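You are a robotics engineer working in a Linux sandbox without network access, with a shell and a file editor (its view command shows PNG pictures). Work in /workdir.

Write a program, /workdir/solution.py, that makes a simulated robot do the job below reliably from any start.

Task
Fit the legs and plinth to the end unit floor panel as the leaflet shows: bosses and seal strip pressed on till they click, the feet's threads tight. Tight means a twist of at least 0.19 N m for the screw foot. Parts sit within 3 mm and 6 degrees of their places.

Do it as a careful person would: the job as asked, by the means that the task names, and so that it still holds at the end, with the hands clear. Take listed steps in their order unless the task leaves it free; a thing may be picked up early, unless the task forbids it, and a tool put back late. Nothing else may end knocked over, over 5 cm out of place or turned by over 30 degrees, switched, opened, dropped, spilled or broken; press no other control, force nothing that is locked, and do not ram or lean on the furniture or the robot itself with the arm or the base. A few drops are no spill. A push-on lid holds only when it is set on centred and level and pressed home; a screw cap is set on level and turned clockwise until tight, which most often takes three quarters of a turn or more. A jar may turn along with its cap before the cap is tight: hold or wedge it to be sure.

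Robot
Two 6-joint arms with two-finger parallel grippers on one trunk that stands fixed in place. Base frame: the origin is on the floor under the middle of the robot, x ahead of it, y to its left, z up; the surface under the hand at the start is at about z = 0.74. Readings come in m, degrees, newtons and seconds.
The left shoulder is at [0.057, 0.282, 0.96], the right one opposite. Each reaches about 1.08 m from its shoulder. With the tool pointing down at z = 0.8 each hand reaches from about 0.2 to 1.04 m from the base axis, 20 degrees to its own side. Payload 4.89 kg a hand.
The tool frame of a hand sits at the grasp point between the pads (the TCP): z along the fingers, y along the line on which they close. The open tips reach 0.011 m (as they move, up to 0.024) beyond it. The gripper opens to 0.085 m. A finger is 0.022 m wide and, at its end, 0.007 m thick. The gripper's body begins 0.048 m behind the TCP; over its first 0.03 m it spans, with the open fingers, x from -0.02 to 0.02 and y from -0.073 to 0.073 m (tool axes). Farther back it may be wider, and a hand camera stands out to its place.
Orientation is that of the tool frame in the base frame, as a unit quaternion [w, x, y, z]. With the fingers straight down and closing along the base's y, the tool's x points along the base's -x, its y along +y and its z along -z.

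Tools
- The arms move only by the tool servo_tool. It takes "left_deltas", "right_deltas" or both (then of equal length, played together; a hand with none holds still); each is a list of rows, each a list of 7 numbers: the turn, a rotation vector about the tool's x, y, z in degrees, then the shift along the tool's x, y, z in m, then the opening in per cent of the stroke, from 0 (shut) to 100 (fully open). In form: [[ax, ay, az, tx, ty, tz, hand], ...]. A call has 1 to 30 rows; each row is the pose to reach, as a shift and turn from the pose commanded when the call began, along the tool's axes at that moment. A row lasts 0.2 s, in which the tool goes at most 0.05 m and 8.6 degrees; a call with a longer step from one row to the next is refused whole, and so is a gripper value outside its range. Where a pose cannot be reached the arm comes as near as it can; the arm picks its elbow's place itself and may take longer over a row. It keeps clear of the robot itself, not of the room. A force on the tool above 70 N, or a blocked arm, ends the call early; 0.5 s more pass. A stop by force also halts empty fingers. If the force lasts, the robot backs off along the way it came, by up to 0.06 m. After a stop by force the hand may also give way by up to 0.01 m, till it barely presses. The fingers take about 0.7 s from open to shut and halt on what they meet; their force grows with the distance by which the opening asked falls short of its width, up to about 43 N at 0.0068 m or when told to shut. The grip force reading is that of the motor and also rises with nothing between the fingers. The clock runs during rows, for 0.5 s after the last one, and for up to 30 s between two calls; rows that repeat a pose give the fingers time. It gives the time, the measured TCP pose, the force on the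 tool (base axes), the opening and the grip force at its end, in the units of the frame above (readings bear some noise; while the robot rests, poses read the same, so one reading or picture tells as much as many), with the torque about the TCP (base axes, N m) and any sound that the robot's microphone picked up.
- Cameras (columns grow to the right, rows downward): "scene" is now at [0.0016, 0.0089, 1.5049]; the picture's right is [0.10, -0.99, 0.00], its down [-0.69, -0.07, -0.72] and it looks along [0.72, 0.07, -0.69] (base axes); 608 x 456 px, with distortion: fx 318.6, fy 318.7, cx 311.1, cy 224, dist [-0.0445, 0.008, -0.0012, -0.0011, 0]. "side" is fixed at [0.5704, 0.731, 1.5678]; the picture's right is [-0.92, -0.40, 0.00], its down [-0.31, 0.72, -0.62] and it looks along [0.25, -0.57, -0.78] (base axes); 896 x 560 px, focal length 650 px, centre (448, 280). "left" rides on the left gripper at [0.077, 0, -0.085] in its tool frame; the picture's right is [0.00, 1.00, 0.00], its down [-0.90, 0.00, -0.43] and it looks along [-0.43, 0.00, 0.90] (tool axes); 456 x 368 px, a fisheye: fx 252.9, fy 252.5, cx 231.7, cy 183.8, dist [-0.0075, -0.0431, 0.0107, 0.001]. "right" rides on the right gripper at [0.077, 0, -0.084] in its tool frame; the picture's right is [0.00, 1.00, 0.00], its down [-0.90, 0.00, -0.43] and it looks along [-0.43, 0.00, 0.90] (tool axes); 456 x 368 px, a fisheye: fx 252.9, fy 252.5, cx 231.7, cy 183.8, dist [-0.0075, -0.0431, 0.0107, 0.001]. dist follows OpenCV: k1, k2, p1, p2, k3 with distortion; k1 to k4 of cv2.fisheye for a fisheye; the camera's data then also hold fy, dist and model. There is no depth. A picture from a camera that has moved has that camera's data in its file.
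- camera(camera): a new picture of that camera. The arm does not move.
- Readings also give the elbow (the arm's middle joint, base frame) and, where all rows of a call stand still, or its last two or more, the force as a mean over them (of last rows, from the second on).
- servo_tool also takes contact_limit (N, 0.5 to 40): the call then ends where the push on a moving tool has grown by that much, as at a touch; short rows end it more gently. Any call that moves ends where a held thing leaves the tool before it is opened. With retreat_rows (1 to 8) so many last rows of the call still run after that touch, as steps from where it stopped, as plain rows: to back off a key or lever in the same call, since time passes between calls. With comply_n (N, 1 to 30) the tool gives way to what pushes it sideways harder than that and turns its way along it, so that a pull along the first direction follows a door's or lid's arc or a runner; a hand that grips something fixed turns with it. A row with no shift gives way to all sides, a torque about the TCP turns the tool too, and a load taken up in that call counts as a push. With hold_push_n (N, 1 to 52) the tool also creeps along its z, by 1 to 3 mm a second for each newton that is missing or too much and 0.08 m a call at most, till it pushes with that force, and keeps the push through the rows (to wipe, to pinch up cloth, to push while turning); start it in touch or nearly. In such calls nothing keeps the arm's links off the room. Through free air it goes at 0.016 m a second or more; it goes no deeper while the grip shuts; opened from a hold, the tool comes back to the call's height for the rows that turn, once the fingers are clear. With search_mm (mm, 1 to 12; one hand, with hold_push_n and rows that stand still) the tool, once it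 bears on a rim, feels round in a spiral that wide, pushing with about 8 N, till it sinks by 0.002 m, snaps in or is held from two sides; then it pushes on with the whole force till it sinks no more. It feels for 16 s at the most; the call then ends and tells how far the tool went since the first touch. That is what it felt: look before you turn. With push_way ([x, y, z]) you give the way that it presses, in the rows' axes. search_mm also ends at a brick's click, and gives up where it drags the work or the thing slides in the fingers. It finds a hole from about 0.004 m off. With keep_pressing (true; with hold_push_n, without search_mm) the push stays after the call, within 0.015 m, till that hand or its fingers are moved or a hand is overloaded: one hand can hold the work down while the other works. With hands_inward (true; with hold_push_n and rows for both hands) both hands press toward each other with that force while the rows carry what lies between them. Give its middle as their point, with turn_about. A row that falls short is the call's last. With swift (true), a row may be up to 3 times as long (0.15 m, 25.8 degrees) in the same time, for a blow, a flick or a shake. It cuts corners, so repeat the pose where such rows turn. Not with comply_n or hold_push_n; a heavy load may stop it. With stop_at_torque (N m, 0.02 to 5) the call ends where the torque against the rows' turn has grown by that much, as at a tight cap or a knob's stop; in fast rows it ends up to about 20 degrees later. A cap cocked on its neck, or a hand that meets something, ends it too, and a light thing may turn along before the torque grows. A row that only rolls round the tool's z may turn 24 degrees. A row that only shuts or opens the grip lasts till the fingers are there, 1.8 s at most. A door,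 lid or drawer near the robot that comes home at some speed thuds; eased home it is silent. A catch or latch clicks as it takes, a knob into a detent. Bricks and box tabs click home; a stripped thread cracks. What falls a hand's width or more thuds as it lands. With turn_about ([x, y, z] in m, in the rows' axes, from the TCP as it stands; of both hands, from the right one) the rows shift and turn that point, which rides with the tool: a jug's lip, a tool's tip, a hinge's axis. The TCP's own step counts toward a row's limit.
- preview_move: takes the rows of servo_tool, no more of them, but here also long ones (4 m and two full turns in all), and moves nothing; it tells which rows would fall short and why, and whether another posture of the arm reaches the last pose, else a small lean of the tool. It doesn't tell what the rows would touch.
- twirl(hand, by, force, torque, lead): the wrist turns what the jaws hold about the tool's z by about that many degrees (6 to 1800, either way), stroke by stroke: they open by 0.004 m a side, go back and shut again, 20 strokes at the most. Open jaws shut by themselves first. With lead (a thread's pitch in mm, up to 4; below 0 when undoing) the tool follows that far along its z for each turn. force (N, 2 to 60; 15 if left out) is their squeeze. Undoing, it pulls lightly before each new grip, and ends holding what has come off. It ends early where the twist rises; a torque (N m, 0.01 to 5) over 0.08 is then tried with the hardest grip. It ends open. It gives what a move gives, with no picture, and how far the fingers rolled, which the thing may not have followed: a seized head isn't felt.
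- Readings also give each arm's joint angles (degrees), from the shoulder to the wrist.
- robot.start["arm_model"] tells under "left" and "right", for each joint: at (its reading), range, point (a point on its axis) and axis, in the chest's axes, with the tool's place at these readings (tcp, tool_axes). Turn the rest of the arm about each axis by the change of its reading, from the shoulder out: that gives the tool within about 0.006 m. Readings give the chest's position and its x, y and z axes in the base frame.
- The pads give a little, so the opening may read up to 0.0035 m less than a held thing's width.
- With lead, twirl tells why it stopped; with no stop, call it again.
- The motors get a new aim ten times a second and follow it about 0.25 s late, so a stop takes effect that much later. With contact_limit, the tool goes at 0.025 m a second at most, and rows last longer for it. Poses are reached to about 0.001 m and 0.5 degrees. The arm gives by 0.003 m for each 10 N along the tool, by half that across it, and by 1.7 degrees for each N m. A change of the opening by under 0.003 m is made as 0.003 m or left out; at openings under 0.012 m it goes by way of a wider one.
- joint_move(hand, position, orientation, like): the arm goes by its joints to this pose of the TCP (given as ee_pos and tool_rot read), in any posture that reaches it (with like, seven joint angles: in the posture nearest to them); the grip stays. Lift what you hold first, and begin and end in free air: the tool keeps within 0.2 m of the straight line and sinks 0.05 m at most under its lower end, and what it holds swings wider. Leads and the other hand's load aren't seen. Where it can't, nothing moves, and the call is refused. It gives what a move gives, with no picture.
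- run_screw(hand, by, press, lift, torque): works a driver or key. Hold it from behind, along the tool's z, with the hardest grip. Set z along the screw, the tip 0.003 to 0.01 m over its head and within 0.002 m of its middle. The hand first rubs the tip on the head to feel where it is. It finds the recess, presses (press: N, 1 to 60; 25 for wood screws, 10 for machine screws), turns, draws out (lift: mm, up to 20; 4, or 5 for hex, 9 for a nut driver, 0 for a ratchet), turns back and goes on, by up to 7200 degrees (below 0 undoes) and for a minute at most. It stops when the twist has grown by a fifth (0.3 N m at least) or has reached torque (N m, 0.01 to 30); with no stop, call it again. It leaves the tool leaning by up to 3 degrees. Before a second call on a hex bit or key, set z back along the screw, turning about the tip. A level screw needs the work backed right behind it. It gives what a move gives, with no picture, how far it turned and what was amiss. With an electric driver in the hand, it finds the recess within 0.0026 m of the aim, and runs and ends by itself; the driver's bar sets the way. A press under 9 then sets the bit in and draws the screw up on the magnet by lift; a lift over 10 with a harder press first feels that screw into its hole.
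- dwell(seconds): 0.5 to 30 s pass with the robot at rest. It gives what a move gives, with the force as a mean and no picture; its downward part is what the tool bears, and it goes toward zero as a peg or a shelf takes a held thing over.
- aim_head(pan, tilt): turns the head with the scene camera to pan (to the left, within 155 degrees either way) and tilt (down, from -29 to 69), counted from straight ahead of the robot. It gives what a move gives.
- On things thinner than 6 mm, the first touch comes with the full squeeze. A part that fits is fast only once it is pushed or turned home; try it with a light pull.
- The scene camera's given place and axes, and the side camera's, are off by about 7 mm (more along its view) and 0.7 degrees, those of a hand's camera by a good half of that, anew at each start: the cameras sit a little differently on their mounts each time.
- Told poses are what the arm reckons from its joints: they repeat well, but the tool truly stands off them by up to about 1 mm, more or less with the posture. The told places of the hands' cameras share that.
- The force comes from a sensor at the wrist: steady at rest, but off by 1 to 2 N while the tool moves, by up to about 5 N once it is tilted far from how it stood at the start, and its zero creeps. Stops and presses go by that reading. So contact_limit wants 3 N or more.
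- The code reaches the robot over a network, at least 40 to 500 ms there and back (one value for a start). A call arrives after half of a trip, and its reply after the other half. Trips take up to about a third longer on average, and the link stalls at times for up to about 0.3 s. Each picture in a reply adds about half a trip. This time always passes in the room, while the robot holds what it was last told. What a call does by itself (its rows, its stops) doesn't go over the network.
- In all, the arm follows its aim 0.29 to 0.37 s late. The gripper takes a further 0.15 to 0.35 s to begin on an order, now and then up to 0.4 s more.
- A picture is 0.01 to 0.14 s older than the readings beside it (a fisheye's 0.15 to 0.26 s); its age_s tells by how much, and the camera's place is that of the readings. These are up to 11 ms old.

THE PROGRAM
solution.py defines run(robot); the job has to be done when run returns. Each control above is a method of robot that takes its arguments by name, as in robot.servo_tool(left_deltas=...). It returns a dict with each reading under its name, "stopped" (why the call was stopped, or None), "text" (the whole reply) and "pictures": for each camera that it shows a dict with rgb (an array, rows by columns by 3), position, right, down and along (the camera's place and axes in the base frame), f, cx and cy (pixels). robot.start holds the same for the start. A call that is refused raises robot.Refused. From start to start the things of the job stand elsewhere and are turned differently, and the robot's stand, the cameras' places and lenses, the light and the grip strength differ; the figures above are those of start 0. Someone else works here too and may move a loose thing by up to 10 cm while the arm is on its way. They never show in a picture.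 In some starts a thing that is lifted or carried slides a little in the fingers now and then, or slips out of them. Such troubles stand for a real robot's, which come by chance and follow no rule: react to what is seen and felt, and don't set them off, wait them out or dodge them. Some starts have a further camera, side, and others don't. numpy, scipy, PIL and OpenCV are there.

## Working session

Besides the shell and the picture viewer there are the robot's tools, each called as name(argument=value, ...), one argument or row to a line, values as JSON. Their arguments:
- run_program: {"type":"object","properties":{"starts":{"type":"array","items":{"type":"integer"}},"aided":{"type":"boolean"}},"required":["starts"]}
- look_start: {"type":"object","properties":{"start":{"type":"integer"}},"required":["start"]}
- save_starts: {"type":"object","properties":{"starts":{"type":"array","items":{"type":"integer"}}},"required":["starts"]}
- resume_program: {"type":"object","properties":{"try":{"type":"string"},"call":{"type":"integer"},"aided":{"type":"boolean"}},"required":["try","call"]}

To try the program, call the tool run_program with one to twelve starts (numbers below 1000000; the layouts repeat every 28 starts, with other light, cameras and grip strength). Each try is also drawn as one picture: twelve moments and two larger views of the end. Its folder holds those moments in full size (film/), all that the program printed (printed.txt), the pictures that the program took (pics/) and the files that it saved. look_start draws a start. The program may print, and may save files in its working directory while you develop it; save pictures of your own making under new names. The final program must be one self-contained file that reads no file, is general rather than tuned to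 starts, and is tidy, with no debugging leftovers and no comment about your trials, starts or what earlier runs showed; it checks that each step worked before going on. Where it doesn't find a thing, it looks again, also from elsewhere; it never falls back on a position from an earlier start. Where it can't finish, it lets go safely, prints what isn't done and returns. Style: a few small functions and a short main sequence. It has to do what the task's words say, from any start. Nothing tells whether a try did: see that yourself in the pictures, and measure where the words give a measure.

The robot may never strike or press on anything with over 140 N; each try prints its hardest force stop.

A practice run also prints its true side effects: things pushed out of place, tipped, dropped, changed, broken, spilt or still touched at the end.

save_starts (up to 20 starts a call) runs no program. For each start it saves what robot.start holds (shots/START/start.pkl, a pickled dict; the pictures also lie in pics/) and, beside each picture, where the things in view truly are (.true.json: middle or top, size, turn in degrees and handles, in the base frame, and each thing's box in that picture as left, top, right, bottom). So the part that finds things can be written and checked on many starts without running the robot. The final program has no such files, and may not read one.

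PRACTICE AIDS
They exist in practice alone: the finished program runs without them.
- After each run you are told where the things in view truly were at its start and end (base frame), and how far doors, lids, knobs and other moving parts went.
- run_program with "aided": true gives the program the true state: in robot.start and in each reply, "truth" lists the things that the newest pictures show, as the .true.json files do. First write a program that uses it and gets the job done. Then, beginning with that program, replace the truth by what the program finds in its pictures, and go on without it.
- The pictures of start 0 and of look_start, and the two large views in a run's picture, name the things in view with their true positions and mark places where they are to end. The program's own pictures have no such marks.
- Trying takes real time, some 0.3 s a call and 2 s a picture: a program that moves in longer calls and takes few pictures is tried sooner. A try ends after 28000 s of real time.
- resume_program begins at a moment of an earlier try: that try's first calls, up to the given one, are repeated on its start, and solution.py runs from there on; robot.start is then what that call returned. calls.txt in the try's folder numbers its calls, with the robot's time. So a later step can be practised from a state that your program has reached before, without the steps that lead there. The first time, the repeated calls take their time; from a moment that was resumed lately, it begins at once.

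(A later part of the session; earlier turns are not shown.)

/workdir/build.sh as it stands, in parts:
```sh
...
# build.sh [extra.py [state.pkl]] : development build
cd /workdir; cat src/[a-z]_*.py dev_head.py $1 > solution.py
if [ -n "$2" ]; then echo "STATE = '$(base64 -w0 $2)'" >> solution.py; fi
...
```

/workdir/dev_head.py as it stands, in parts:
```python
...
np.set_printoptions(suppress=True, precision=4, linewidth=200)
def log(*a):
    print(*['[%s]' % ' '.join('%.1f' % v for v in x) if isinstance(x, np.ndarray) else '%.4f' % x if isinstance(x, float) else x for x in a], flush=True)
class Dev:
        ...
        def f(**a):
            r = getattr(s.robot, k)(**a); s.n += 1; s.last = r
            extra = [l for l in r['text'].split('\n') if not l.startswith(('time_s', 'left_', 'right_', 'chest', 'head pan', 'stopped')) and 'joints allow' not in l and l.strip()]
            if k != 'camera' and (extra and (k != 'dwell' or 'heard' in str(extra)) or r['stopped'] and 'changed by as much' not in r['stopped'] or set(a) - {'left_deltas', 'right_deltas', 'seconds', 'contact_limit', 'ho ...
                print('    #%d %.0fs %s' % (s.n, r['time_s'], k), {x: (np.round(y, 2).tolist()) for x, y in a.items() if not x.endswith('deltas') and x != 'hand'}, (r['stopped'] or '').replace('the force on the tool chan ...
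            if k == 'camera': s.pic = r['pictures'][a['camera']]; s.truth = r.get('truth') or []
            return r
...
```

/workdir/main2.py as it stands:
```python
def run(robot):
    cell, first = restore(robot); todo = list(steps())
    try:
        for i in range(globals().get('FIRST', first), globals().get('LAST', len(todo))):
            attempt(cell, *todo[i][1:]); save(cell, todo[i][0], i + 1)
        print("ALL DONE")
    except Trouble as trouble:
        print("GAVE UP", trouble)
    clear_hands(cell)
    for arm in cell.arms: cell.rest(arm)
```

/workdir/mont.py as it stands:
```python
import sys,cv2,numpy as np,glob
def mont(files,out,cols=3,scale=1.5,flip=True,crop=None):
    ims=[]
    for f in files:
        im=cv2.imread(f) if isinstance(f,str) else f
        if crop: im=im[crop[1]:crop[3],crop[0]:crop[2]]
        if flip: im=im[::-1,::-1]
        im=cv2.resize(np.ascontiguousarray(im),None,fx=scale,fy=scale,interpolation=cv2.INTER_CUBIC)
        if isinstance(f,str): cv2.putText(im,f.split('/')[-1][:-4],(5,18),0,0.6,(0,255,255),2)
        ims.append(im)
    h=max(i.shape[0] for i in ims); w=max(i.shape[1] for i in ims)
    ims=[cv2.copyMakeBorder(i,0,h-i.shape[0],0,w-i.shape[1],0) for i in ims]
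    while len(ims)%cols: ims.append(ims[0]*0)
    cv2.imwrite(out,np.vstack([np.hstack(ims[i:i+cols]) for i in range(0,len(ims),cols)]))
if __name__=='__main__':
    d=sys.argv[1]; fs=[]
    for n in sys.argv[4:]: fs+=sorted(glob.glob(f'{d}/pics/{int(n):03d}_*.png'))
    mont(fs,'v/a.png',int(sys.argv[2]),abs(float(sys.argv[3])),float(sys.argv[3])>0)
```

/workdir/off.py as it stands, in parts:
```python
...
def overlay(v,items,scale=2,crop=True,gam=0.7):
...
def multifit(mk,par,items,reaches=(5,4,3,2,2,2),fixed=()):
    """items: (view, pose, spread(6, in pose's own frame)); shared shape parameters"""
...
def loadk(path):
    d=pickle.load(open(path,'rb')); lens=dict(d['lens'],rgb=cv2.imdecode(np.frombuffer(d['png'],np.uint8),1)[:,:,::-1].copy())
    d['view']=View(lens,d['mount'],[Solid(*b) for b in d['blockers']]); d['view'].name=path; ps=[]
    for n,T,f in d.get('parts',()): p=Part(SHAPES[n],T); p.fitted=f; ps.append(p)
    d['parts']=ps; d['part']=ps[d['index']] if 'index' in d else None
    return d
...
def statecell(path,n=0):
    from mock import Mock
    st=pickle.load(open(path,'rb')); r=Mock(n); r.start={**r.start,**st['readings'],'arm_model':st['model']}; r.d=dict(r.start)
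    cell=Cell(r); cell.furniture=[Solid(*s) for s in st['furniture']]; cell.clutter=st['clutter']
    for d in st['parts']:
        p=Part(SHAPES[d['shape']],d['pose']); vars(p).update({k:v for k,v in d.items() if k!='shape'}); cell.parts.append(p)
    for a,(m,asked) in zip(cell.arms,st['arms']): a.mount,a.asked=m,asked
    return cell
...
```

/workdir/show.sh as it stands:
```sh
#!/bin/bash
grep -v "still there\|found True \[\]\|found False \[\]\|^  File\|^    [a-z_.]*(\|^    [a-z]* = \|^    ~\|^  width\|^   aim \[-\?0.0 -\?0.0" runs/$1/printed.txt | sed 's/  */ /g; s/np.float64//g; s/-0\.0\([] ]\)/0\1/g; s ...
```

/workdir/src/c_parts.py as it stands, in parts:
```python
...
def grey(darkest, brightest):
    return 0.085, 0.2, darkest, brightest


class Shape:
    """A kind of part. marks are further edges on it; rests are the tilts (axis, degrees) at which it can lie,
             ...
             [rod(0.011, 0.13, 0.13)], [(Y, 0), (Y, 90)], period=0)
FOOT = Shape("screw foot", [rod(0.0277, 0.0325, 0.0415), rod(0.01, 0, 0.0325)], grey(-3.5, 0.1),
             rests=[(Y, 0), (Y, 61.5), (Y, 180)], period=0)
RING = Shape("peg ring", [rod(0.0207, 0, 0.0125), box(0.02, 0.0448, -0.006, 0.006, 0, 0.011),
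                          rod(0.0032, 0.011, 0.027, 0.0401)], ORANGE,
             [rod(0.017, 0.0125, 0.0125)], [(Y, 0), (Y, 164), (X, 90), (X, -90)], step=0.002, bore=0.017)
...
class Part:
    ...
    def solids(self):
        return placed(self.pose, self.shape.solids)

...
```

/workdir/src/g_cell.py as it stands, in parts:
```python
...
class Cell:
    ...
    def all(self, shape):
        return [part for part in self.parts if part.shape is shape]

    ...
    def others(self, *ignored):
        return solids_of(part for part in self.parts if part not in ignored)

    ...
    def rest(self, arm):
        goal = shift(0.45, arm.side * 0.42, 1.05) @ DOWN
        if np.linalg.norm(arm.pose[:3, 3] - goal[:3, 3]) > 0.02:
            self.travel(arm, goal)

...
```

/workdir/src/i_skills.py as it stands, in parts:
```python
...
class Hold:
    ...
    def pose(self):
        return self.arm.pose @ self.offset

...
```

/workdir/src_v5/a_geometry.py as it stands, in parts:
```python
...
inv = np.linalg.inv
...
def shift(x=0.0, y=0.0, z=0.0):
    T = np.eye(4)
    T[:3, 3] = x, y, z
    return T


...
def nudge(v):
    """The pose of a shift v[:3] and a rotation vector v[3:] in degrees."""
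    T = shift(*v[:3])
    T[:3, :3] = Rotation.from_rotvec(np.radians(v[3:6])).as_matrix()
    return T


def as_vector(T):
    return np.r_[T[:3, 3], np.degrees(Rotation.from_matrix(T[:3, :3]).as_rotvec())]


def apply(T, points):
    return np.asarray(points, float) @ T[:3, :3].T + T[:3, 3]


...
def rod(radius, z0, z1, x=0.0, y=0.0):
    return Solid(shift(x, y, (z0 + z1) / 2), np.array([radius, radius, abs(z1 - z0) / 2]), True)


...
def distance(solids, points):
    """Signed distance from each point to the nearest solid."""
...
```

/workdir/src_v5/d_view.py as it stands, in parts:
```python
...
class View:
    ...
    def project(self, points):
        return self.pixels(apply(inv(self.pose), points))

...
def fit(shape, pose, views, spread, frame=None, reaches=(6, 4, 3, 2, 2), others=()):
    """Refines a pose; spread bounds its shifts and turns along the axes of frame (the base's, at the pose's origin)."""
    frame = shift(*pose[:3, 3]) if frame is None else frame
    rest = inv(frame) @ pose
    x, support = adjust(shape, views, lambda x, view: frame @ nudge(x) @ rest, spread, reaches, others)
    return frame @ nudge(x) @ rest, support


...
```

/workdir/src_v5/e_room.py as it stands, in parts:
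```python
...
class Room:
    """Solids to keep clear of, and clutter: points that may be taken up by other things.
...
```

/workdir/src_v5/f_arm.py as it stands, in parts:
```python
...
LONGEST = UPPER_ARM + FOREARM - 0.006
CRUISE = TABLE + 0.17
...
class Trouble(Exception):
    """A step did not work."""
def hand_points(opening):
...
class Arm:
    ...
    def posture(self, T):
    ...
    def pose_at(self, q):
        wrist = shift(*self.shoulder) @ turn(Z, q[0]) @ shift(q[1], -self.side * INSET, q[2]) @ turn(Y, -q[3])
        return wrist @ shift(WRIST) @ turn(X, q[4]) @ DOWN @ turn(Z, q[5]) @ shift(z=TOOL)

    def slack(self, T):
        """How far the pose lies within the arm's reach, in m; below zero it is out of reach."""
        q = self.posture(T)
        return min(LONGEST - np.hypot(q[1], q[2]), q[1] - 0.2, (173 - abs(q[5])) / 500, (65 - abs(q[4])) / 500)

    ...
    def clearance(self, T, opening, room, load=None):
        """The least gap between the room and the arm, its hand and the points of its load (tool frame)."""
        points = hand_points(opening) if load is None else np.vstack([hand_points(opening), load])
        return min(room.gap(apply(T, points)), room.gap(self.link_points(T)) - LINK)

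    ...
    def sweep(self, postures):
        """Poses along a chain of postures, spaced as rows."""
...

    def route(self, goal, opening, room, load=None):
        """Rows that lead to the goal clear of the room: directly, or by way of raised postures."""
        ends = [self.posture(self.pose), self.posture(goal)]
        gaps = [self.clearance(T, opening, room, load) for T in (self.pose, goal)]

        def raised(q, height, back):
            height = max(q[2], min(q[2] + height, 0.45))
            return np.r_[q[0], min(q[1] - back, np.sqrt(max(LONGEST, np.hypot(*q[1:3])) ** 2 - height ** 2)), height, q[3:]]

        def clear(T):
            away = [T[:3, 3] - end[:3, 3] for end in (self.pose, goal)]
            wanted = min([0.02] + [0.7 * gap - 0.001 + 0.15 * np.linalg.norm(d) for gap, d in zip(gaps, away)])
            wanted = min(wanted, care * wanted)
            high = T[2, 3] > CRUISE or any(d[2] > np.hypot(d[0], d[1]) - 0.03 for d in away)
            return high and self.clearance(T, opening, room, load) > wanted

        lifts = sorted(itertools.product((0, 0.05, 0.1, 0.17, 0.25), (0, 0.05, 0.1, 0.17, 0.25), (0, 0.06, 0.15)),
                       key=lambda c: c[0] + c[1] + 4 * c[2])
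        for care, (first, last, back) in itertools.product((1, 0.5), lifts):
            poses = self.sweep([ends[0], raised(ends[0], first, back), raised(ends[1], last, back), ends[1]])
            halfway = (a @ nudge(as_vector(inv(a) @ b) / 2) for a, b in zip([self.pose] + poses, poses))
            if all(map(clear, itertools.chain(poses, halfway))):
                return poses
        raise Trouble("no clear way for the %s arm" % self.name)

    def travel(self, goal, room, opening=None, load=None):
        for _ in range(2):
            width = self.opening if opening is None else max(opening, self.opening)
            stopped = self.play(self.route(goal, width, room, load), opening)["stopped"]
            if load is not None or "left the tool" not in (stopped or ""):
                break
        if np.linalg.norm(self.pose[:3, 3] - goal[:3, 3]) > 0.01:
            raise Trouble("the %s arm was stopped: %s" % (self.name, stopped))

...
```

View /workdir/v/a.png

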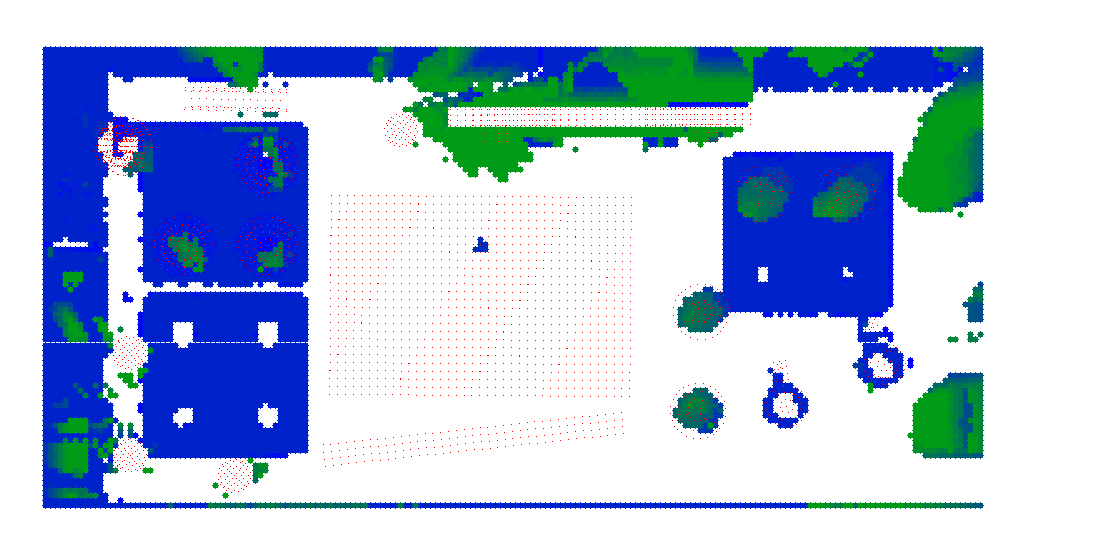

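```bash
cd /workdir; export OMP_NUM_THREADS=1; cat > t_r2.py <<'EOF'
from off import *
cell=statecell('runs/028_start50/state_703.pkl'); arm=cell.arms[1]; o=cell.arms[0]
print(arm.pose,o.pose[:3,3],arm.posture(arm.pose),arm.opening)
room=Room(cell.furniture+cell.others()+o.solids(o.pose,o.opening),cell.clutter)
print('gap',arm.clearance(arm.pose,arm.opening,room))
for h in (0.01,0.02,0.04,0.06,0.1,0.15):
    q=arm.posture(arm.pose); q[2]+=h; T=arm.pose_at(q); print(h,T[:3,3],arm.clearance(T,arm.opening,room),arm.slack(T),[p.shape.name for p in cell.parts if distance(p.solids,apply(T,hand_points(arm.opening))).min()<0.006])
try: cell.rest(arm); print('ok')
except Trouble as t: print(t)
print([ (p.shape.name,p.pose[:3,3].round(3)) for p in cell.parts if not p.fitted])
EOF
python3 t_r2.py; sed -n 283,310p runs/028_start50/printed.txt | cut -c1-200;  sed -n 700,712p runs/028_start50/calls.txt | cut -c1-200
```

```text
[[-0.0924 -0.9878  0.1254  0.8859]
 [-0.6049  0.1557  0.781  -0.0812]
 [-0.7909 -0.0037 -0.6119  0.8812]
 [ 0.      0.      0.      1.    ]] [0.4524 0.422  1.0528] [  1.1295   0.7008   0.0472  12.955   51.1079 -73.8031] 0.0419
gap 0.01757118190644848
0.01 [ 0.8859 -0.0812  0.8912] 0.012017975678761129 0.027784235005697298 []
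0.02 [ 0.8859 -0.0812  0.9012] 0.006204560762905465 0.027784235005697298 []
0.04 [ 0.8859 -0.0812  0.9212] 0.01103874497405409 0.027784235005697298 []
0.06 [ 0.8859 -0.0812  0.9412] 0.02213575560454885 0.027784235005697298 []
0.1 [ 0.8859 -0.0812  0.9812] 0.033 0.027784235005697298 []
0.15 [ 0.8859 -0.0812  1.0312] 0.033 0.027784235005697298 []
no clear way for the right arm
[('floor panel', array([0.834, 0.075, 0.759])), ('screw foot', array([ 0.699, -0.34 ,  0.74 ]))]
Trouble: no clear way for the right arm
panel still there? 0.80 [0.3 -1.0 0.2 -0.0 0.0 -0.3]
  still there? screw foot 0.78
  found True []
  found True []
  found True []
  found False []
  found False []
  found False []
k84 reach screw foot left cost 1.1 lean 30 score 0.68 moved [-0.7 -2.2 0.0 -0.0 0.0 0.0] at [698.5 -342.3 740.2] | true none
  width 0.0560 off [-0.9 0.3 0.2] [0.1 -1.9 -1.0]
  k85 held 0.77 [0.5 -0.6 0.0 0.0 -1.0 0.2] | true none
  k86 assembly 0.79 [-1.0 0.3 -1.0 0.0 -0.0 -0.1] | true [-0.2  1.  -0.4] yaw -0 tilt 0/0
   aim [0.0 0.0]
    touch [0.6 0.0 -0.2] [1.0 -1.2 -0.8]
   home 0 False [-0.3 -0.2 -0.2] [1.4 -1.3 5.2]
  after k87 0.86 [ 0.9  0.2 -0.7  0.1 -0.2  0. ] | true none t=1655
== saved fit screw foot 4 step 26 call 761 t 1654.7
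  run down left 43 lean 0
  k88 assembly 0.73 [0.1 -0.4 0.1 0.1 0.0 -0.0] | true [-0.2  0.6 -0.5] yaw -0 tilt 0/0
    left 9.0 sank 3.1 [0.2 -1.8 2.5]
    left 6.2 sank 3.0 [0.9 -0.7 2.6]
    left 3.4 sank 3.2 [0.5 -1.8 2.7]
    left 0.6 sank 1.0 [-0.4 -0.9 2.6]
== saved screw in screw foot 4 step 27 call 797 t 1743.7
  holder left lean 52 heading -96 gap 11.9 turner lean 54 n 4
  k89 assembly 0.70 [0.2 1.0 0.4 -0.0 -0.1 -0.0] | true [ 0.1  1.5 -0.9] yaw -0 tilt 0/0
  k90 assembly 0.68 [1.1 -3.1 0.1 0.0 0.1 -0.2] | true [ 1.2 -1.6 -1. ] yaw 0 tilt 0/0
700 1522.0 s servo_tool
701 1526.5 s servo_tool
702 1528.1 s servo_tool
703 1529.9 s servo_tool
704 1537.1 s servo_tool
705 1538.5 s dwell
706 1538.8 s camera
707 1542.4 s servo_tool
708 1546.6 s servo_tool
709 1547.9 s dwell
710 1548.3 s camera
711 1551.2 s servo_tool
712 1552.5 s dwell
```

```bash
cd /workdir; export OMP_NUM_THREADS=1; python3 - <<'EOF'
p='src/f_arm.py'; s=open(p).read()
old=s[s.index('    def route('):s.index('    def travel(')]
new='''    def route(self, goal, opening, room, load=None):
        """Rows that lead to the goal clear of the room: directly, or by way of drawn-back and raised postures."""
        ends = self.pose, goal
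        gaps = [self.clearance(T, opening, room, load) for T in ends]

        def away_from(T, out, height, back):
            q = self.posture(T @ shift(z=-out))
            height = max(q[2], min(q[2] + height, 0.45))
            reach = min(q[1] - back, np.sqrt(max(LONGEST, np.hypot(*q[1:3])) ** 2 - height ** 2))
            return [self.posture(T), q, np.r_[q[0], reach, height, q[3:]]]

        def clear(T, care):
            away = [T[:3, 3] - end[:3, 3] for end in ends]
            wanted = min([0.02] + [0.7 * gap - 0.001 + 0.15 * np.linalg.norm(d) for gap, d in zip(gaps, away)])
            high = T[2, 3] > CRUISE or any(d[2] > np.hypot(d[0], d[1]) - 0.035 for d in away)
            return high and self.clearance(T, opening, room, load) > wanted - (1 - care) * abs(wanted)

        heights = 0, 0.05, 0.1, 0.17, 0.25
        lifts = sorted(itertools.product(heights, heights, (0, 0.06, 0.15)), key=lambda c: c[0] + c[1] + 4 * c[2])
        for care, outs, (first, last, back) in itertools.product((1, 0.5), ((0, 0), (0.035, 0), (0, 0.035)), lifts):
            poses = self.sweep(away_from(ends[0], outs[0], first, back) + away_from(goal, outs[1], last, back)[::-1])
            halfway = (a @ nudge(as_vector(inv(a) @ b) / 2) for a, b in zip([self.pose] + poses, poses))
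            if all(clear(T, care) for T in itertools.chain(poses, halfway)):
                return poses
        raise Trouble("no clear way for the %s arm" % self.name)

'''
s=s.replace(old,new); open(p,'w').write(s)
EOF
time python3 t_r2.py | tail -2; cat t_foot.py | head -30; ls runs/028_start50/k* | sed 's/.*\///' | tr '\n' ' '; grep -n "reach screw foot\|reach peg ring" -A3 runs/028_start*/printed.txt runs/027*/printed.txt | grep -v width | cut -c1-220
```

```text
ok
[('floor panel', array([0.834, 0.075, 0.759])), ('screw foot', array([ 0.699, -0.34 ,  0.74 ]))]
from off import *
ims=[]
for k in (17,18):
    d=loadk(glob.glob('runs/027_start8/k%03d_*.pkl'%k)[0]); v=d['view']; f=[p for p in d['parts'] if p.shape is FOOT and p.fitted][0]
    T=d['pose']@inv(d['parts'][0].pose)@f.pose; print(mm(inv(d['pose'])@T))
    p,s=fit(FOOT,T,[v],[.001,.001,.003,.5,.5,.01],others=solids_of(p for p in d['parts'] if p is not f)); print(s,mm(inv(d['pose'])@p))
    ims.append(overlay(v,[(FOOT,p)],scale=2,crop=False,gam=0.5))
cv2.imwrite('v/a.png',np.hstack(ims))
k001_hover.pkl k002_held.pkl k003_assembly.pkl k004_after.pkl k005_hover.pkl k006_held.pkl k007_assembly.pkl k008_after.pkl k009_hover.pkl k010_held.pkl k011_assembly.pkl k012_after.pkl k013_hover.pkl k014_held.pkl k015_assembly.pkl k016_after.pkl k017_hover.pkl k018_held.pkl k019_assembly.pkl k020_after.pkl k021_hover.pkl k022_held.pkl k023_assembly.pkl k024_after.pkl k025_hover.pkl k026_held.pkl k027_assembly.pkl k028_after.pkl k029_hover.pkl k030_held.pkl k031_assembly.pkl k032_after.pkl k033_hover.pkl k034_held.pkl k035_assembly.pkl k036_after.pkl k037_hover.pkl k038_held.pkl k039_assembly.pkl k040_after.pkl k041_hover.pkl k042_held.pkl k043_hover.pkl k044_held.pkl k045_assembly.pkl k046_after.pkl k047_hover.pkl k048_hover.pkl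 k049_hover.pkl k050_held.pkl k051_held.pkl k052_assembly.pkl k053_board.pkl k054_board.pkl k055_after.pkl k056_hover.pkl k057_held.pkl k058_held.pkl k059_assembly.pkl k060_board.pkl k061_board.pkl k062_after.pkl k063_hover.pkl k064_held.pkl k065_assembly.pkl k066_after.pkl k067_assembly.pkl k068_assembly.pkl k069_assembly.pkl k070_hover.pkl k071_held.pkl k072_assembly.pkl k073_after.pkl k074_assembly.pkl k075_assembly.pkl k076_assembly.pkl k077_hover.pkl k078_held.pkl k079_assembly.pkl k080_after.pkl k081_assembly.pkl k082_assembly.pkl k083_assembly.pkl k084_hover.pkl k085_held.pkl k086_assembly.pkl k087_after.pkl k088_assembly.pkl k089_assembly.pkl k090_assembly.pkl k091_assembly.pkl k092_board.pkl k093_board.pkl runs/028_start44/printed.txt:134:k33 reach peg ring right cost 4.3 lean 39 score 0.67 moved [0.3 -0.5 -0.1 0.0 -0.0 -0.4] at [694.5 -237.6 740.1] | true [-0.4  1.5  1.4] yaw 0 tilt 0/0
runs/028_start44/printed.txt-136-  k34 held 0.72 [-1.1 0.2 0.0 -0.4 1.8 0.1] | true [0.1 1.4 3.1] yaw 0 tilt 0/1
runs/028_start44/printed.txt-137-  k35 assembly 0.85 [0.5 -1.1 -0.1 -0.0 0.0 0.1] | true [-0.1  1.8 -1.1] yaw 0 tilt 0/0
--
runs/028_start44/printed.txt:142:k37 reach peg ring right cost 13.0 lean 39 score 0.66 moved [0.1 -0.6 -0.0 0.0 0.0 -0.7] at [735.9 -334.9 740.2] | true [-0.3  1.   1.3] yaw 0 tilt 0/0
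runs/028_start44/printed.txt-143-Trouble: the right hand met something on its way in
runs/028_start44/printed.txt-144-panel still there? 0.74 [-0.9 1.3 -0.1 -0.0 -0.0 -0.1]
runs/028_start44/printed.txt-145-  still there? plinth board 0.51
--
runs/028_start44/printed.txt:159:k38 reach peg ring right cost 12.7 lean 39 score 0.68 moved [-0.2 -0.6 -0.0 0.0 0.0 -0.2] at [735.6 -334.7 740.3] | true [0.  0.8 1.2] yaw -0 tilt 0/0
runs/028_start44/printed.txt-160-Trouble: the right hand met something on its way in
runs/028_start44/printed.txt-161-panel still there? 0.68 [-0.3 0.2 0.0 -0.0 0.0 0.0]
runs/028_start44/printed.txt-162-  still there? plinth board 0.52
--
runs/028_start44/printed.txt:175:k39 reach peg ring right cost 13.5 lean 40 score 0.64 moved [0.4 -0.3 -0.1 0.0 0.0 -0.7] at [736.0 -334.8 740.2] | true [-0.4  0.9  1.3] yaw 0 tilt 0/0
runs/028_start44/printed.txt-176-Trouble: the right hand met something on its way in
runs/028_start44/printed.txt-177-panel still there? 0.69 [0.5 0.2 0.0 -0.0 -0.0 -0.1]
runs/028_start44/printed.txt-178-  still there? plinth board 0.52
--
runs/028_start44/printed.txt:192:k40 reach peg ring right cost 13.0 lean 40 score 0.63 moved [-0.0 -0.5 -0.0 0.0 0.0 -1.0] at [735.9 -334.8 740.1] | true [-0.3  1.   1.4] yaw 0 tilt 0/0
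runs/028_start44/printed.txt-193-Trouble: the right hand met something on its way in
runs/028_start44/printed.txt-194-panel still there? 0.82 [0.0 0.2 0.0 0.0 -0.0 0.1]
runs/028_start44/printed.txt-195-  still there? plinth board 0.51
--
runs/028_start44/printed.txt:209:k41 reach peg ring right cost 12.6 lean 40 score 0.63 moved [0.1 -0.7 -0.0 -0.0 0.0 -0.6] at [735.8 -334.9 740.1] | true [-0.2  1.1  1.4] yaw 0 tilt 0/0
runs/028_start44/printed.txt-210-Trouble: the right hand met something on its way in
runs/028_start44/printed.txt-211-GAVE UP the right hand met something on its way in
--
runs/028_start50/printed.txt:86:k33 reach peg ring right cost 3.8 lean 45 score 0.58 moved [-1.2 -0.1 -0.1 0.0 -0.0 0.3] at [667.4 -245.3 739.9] | true [ 0.6 -0.1  1.6] yaw -0 tilt 0/0
runs/028_start50/printed.txt-88-  k34 held 0.76 [-1.4 0.9 0.0 -0.6 1.8 -0.0] | true [-0.4 -0.3  2.9] yaw 0 tilt 0/1
runs/028_start50/printed.txt-89-  k35 assembly 0.78 [0.2 -1.6 -0.1 -0.0 -0.0 0.1] | true [-0.3 -0.1  0. ] yaw -0 tilt 0/0
--
runs/028_start50/printed.txt:94:k37 reach peg ring right cost 4.2 lean 44 score 0.71 moved [-0.0 0.2 -0.1 -0.0 -0.0 0.1] at [654.4 -168.0 740.0] | true [-0.4 -1.1  1.5] yaw -0 tilt 0/0
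runs/028_start50/printed.txt-96-  k38 held 0.68 [-1.0 0.8 0.0 -1.1 4.6 -1.0] | true [0.5 0.6 3.1] yaw 0 tilt 0/4
runs/028_start50/printed.txt-97-    SLID? 0.68 [-0.5 0.7 2.0 -0.9 -0.0 -1.1] | true [-0.3  0.6  3.9] yaw 0 tilt 0/1
--
runs/028_start50/printed.txt:177:k63 reach screw foot right cost 0.0 lean 0 score 0.73 moved [0.3 0.2 -0.1 -0.0 0.0 0.0] at [858.2 -128.8 739.7] | true [-0.2 -1.2  0.6]  tilt 0/0
runs/028_start50/printed.txt-179-  k64 held 0.60 [-0.6 0.5 0.0 -0.4 1.8 0.0] | true [ 0.9 -0.9 -0. ]  tilt 0/1
runs/028_start50/printed.txt-180-    SLID? 0.65 [-1.4 0.4 1.9 -0.3 -0.5 0.0] | true [-0.9 -1.3  1.9]  tilt 0/0
--
runs/028_start50/printed.txt:209:k70 reach screw foot right cost 0.4 lean 19 score 0.65 moved [0.8 0.0 -0.2 0.0 0.0 0.0] at [906.6 -211.7 739.5] | true [-0.6 -1.3  0.7]  tilt 0/0
runs/028_start50/printed.txt-211-  k71 held 0.59 [0.1 0.4 0.0 -0.3 0.5 0.0] | true [ 0.9 -1.1  0.4]  tilt 1/0
runs/028_start50/printed.txt-212-  k72 assembly 0.72 [-0.1 -2.5 -0.2 -0.1 -0.0 0.1] | true [-0.1 -1.  -0.6] yaw -0 tilt 0/0
--
runs/028_start50/printed.txt:240:k77 reach screw foot right cost 0.4 lean 9 score 0.61 moved [0.6 -0.4 -0.0 -0.0 0.0 0.0] at [825.0 -369.2 740.2] | true [-1.  -0.8  0.1]  tilt 0/0
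runs/028_start50/printed.txt-242-  k78 held 0.58 [0.1 0.4 0.0 -0.5 1.5 0.0] | true [ 0.7 -1.6 -0.5]  tilt 1/1
runs/028_start50/printed.txt-243-    SLID? 0.62 [-0.6 0.3 2.0 -0.6 -0.5 0.1] | true [-1.1 -2.6  1.3]  tilt 1/0
--
runs/028_start50/printed.txt:292:k84 reach screw foot left cost 1.1 lean 30 score 0.68 moved [-0.7 -2.2 0.0 -0.0 0.0 0.0] at [698.5 -342.3 740.2] | true none
runs/028_start50/printed.txt-294-  k85 held 0.77 [0.5 -0.6 0.0 0.0 -1.0 0.2] | true none
runs/028_start50/printed.txt-295-  k86 assembly 0.79 [-1.0 0.3 -1.0 0.0 -0.0 -0.1] | true [-0.2  1.  -0.4] yaw -0 tilt 0/0
--
runs/027_start8/printed.txt:24:k12 reach screw foot left cost 0.0 lean 0 score 0.86 moved [0.1 0.3 -0.1 0.0 0.0 0.0] at [805.1 -51.5 739.8] | true [ 0.9 -0.5  0.5]  tilt 0/0
runs/027_start8/printed.txt-26-  k13 held 0.79 [-0.1 0.2 0.0 0.1 0.2 -0.0] | true [ 0.8 -0.4  0.1]  tilt 0/0
runs/027_start8/printed.txt-27-  k14 assembly 0.81 [0.3 0.1 0.0 -0.1 -0.0 -0.0] | true [ 0.8 -0.2 -0.6] yaw 0 tilt 0/0
real	0m2.102s
user	0m2.025s
sys	0m0.069s
```

```bash
cd /workdir; export OMP_NUM_THREADS=1; cat > t_m2.py <<'EOF'
from off import *
ims=[]
def crop(v,sh,T,scale,size=400,gam=.5):
    im=overlay(v,[(sh,T)],scale=scale,crop=False,gam=gam); c=(v.project(apply(T,[sh.middle]))[0]*scale).astype(int); h=size//2
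    return np.pad(im,((h,h),(h,h),(0,0)))[c[1]:c[1]+size,c[0]:c[0]+size]
if __name__=='__main__':
  for k in sys.argv[1:]:
    d=loadk(glob.glob('runs/%s/k%03d_*.pkl'%(k.split(':')[0],int(k.split(':')[1])))[0]); p=d['part']; ims.append(crop(d['view'],p.shape,d['pose'],2.6))
  while len(ims)%4: ims.append(ims[0]*0)
  cv2.imwrite('v/a.png',np.vstack([np.hstack(ims[i:i+4]) for i in range(0,len(ims),4)]))
EOF
python3 t_m2.py 028_start50:{63,64,77,84,85,87,33,34,37,38,40} 028_start44:34
```

```text
(no output)
```

View /workdir/v/a.png

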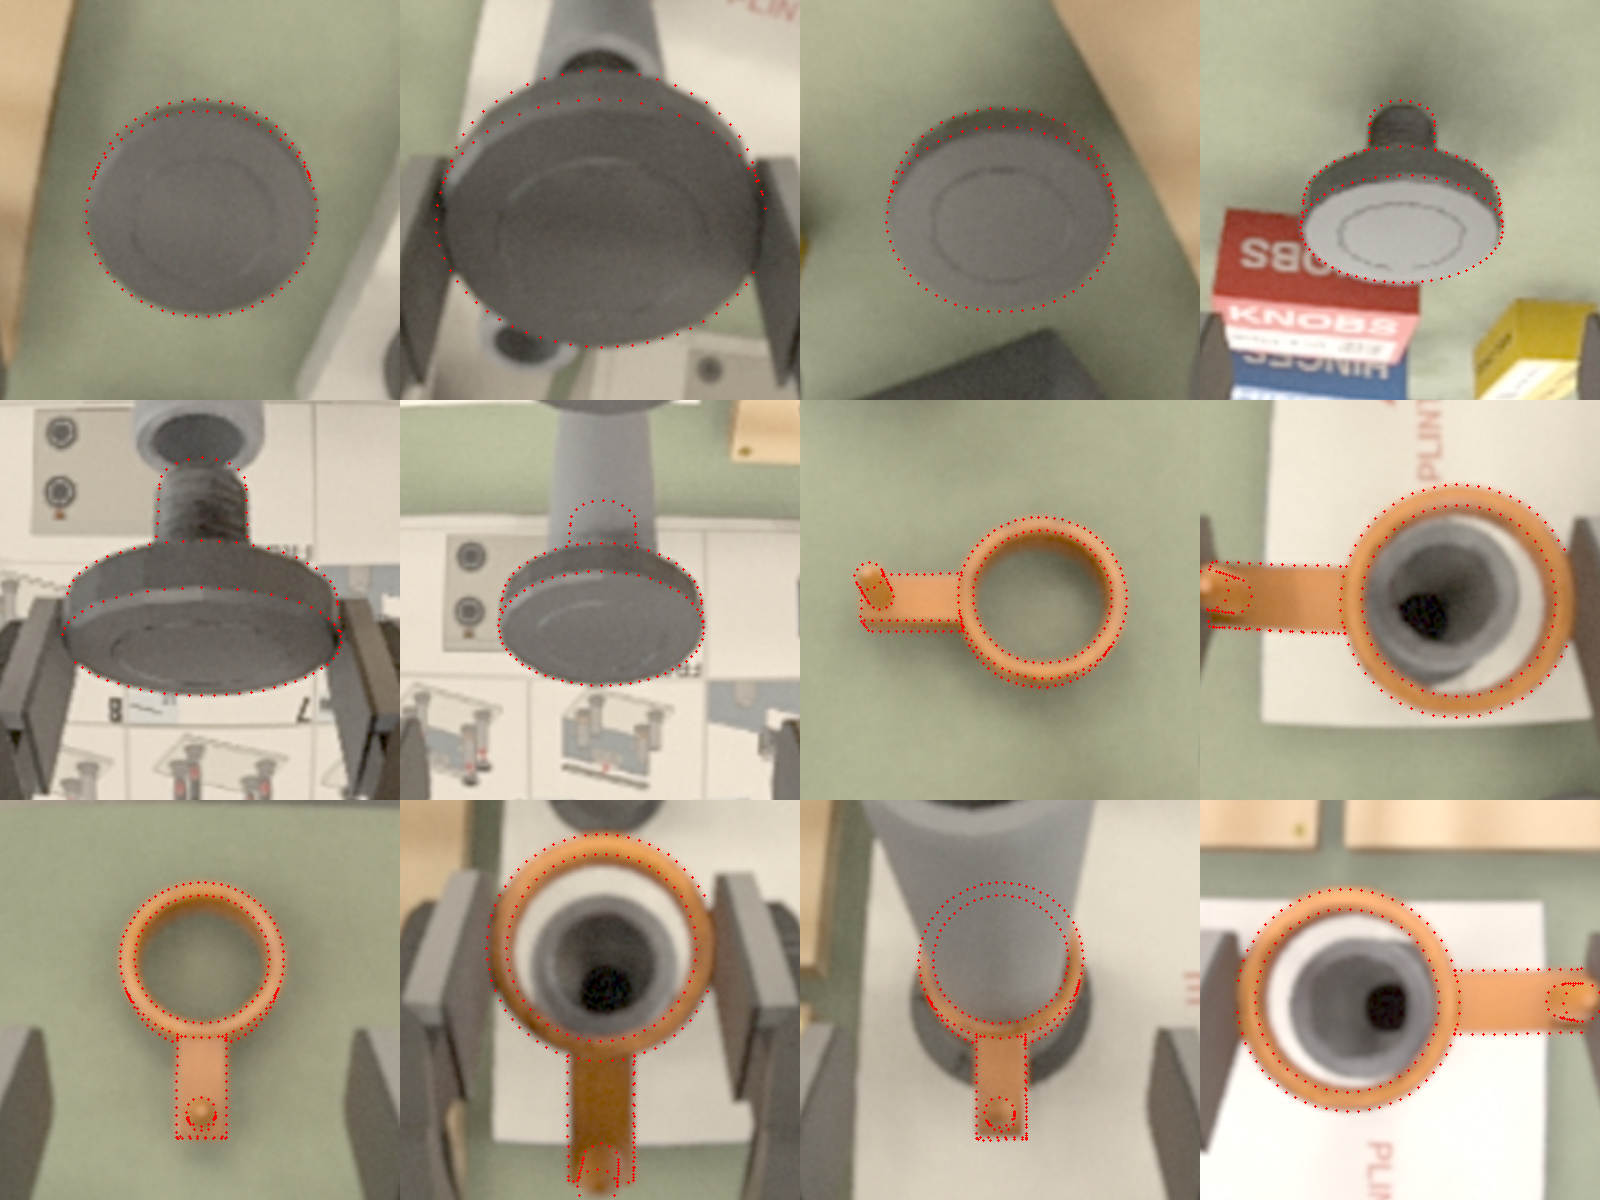

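```bash
cd /workdir; export OMP_NUM_THREADS=1; cat > t_m3.py <<'EOF'
from off import *
ds=[loadk(f) for r in ('028_start50','027_start8') for f in sorted(glob.glob('runs/%s/k*_h*.pkl'%r))]
ds=[d for d in ds if d['part'].shape is FOOT]
def mk(p): 
    s=Shape('f',[rod(p['r'],p['z0'],p['z1']),rod(p['r2'],p['z1'],0.042),rod(p['rs'],0,p['z0'])],FOOT.colour,period=0)
    s.drawn=[rod(p['r'],p['z0'],p['z0']),rod(p['r'],p['z1'],p['z1']),rod(p['r2'],.042,.042),s.solids[2],rod(p['rm'],.042,.042)]; return s
items=[(d['view'],d['pose'] if d['kind']=='hover' else d['nominal'],[.002,.002,.0004,.1,.1,.01] if d['kind']=='hover' else [.002,.002,.0007,1.5,1.5,.01]) for d in ds]
sh,Ts=multifit(mk,dict(r=.0277,z0=.0325,z1=.04,r2=.0262,rs=.01,rm=.0168),items)
A=Shape('f',[rod(.0277,.0322,.0402),rod(.0262,.0402,.042),rod(.01,0,.0322)],FOOT.colour,[rod(.0168,.042,.042)],period=0)
B=Shape('f',[rod(.0277,.0322,.0402),rod(.01,0,.0322)],FOOT.colour,[rod(.0262,.042,.042),rod(.0168,.042,.042)],period=0)
C=Shape('f',[rod(.0277,.0322,.0402),rod(.0262,.0402,.042),rod(.01,0,.0322)],FOOT.colour,period=0)
for d,T in zip(ds,Ts):
    print(d['kind'],[ '%.2f'%fit(s,T,[d['view']],[.001,.001,.0003,.3,.3,.01])[1] for s in (FOOT,A,B,C)])
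EOF
python3 t_m3.py
```

```text
med 0.32 {'r': 27.74, 'z0': 32.21, 'z1': 40.43, 'r2': 26.3, 'rs': 10.43, 'rm': 15.84}
[[ 0.4   0.25 -0.05 -0.    0.   -0.  ]
 [ 0.77  0.55 -0.3  -0.22  0.28 -0.  ]
 [ 0.79  0.07 -0.08 -0.    0.01 -0.  ]
 [-0.05  0.5  -0.05 -0.38  0.64 -0.  ]
 [ 0.07 -0.   -0.07 -0.    0.   -0.  ]
 [ 0.01  0.86 -0.47  0.34  0.54  0.  ]
 [ 0.03 -0.35  0.13 -0.01 -0.    0.  ]
 [-0.   -0.68  0.24  0.22  0.16  0.  ]
 [ 0.33 -0.17  0.15 -0.   -0.    0.  ]
 [ 0.42 -0.16  0.57 -0.89  0.    0.  ]]
hover ['0.74', '0.67', '0.67', '0.75']
held ['0.65', '0.68', '0.73', '0.70']
hover ['0.77', '0.64', '0.70', '0.71']
held ['0.59', '0.58', '0.59', '0.62']
hover ['0.62', '0.69', '0.69', '0.73']
held ['0.64', '0.67', '0.70', '0.71']
hover ['0.68', '0.66', '0.68', '0.71']
held ['0.69', '0.67', '0.63', '0.69']
hover ['0.86', '0.80', '0.78', '0.83']
held ['0.81', '0.72', '0.77', '0.75']
```

```bash
cd /workdir; export OMP_NUM_THREADS=1; python3 - <<'EOF'
p='src/c_parts.py'; s=open(p).read()
s=s.replace("[rod(0.0277, 0.0325, 0.0415), rod(0.01, 0, 0.0325)], grey(-3.5, 0.1),\n             rests","[rod(0.0277, 0.0322, 0.0402), rod(0.0263, 0.0402, 0.042), rod(0.0102, 0, 0.0322)],\n             grey(-3.5, 0.1), rests")
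s=s.replace("rod(0.0032, 0.011, 0.027, 0.0401)","rod(0.0032, 0.011, 0.028, 0.0401)")
open(p,'w').write(s)
p='dev_head.py'; s=open(p).read()
s=s.replace("def log(*a):","""import builtins
def print(*a, flush=True):
    t = ' '.join(map(str, a))
    with open('log.txt', 'a') as f: f.write(t + '\\n')
    if t.startswith(('Trouble', 'GAVE', 'ALL', 'While', 'Gave', 'The legs')): builtins.print(t, flush=True)
def log(*a):""",1)
open(p,'w').write(s)
EOF
sed -i 's#runs/$1/printed.txt#$(ls runs/$1/log.txt runs/$1/printed.txt 2>/dev/null | head -1)#' show.sh; grep -n "^FOOT" -A1 src/c_parts.py; python3 undef.py; ./build.sh main2.py; python3 t_plan.py 1 16
```

```text
42:FOOT = Shape("screw foot", [rod(0.0277, 0.0322, 0.0402), rod(0.0263, 0.0402, 0.042), rod(0.0102, 0, 0.0322)],
43-             grey(-3.5, 0.1), rests=[(Y, 0), (Y, 61.5), (Y, 180)], period=0)
unused: ['os', 'run', 'time', 'truth', 'wrap']
1 boss l0:0.1 l-10:0.2 l0:0.1 l-40:2.1 | strip l-20:1.0 | grille l-20:4.3 | tube l0:0.0 l-10:0.1 l0:0.0 l0:0.1 | ring r45:4.5 XXX | board r-25:0.9 | board r-25:0.9 | grille l-20:4.3 | strip l-20:1.0 | foot r-20:0.4 r0:0.0 r0:0.1 r0:0.0 11
16 boss l0:0.1 l-10:0.2 l0:0.1 l-50:3.3 | strip l-20:1.1 | grille l-20:2.7 | tube l0:0.0 l-10:0.2 l0:0.1 l-20:0.5 | ring r40:4.2 r45:3.8 | board r-30:1.6 | board r-30:1.6 | grille l-20:2.7 | strip l-20:1.1 | foot l0:0.0 r-10:0.1 r-10:0.1 r0:0.0 11
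```

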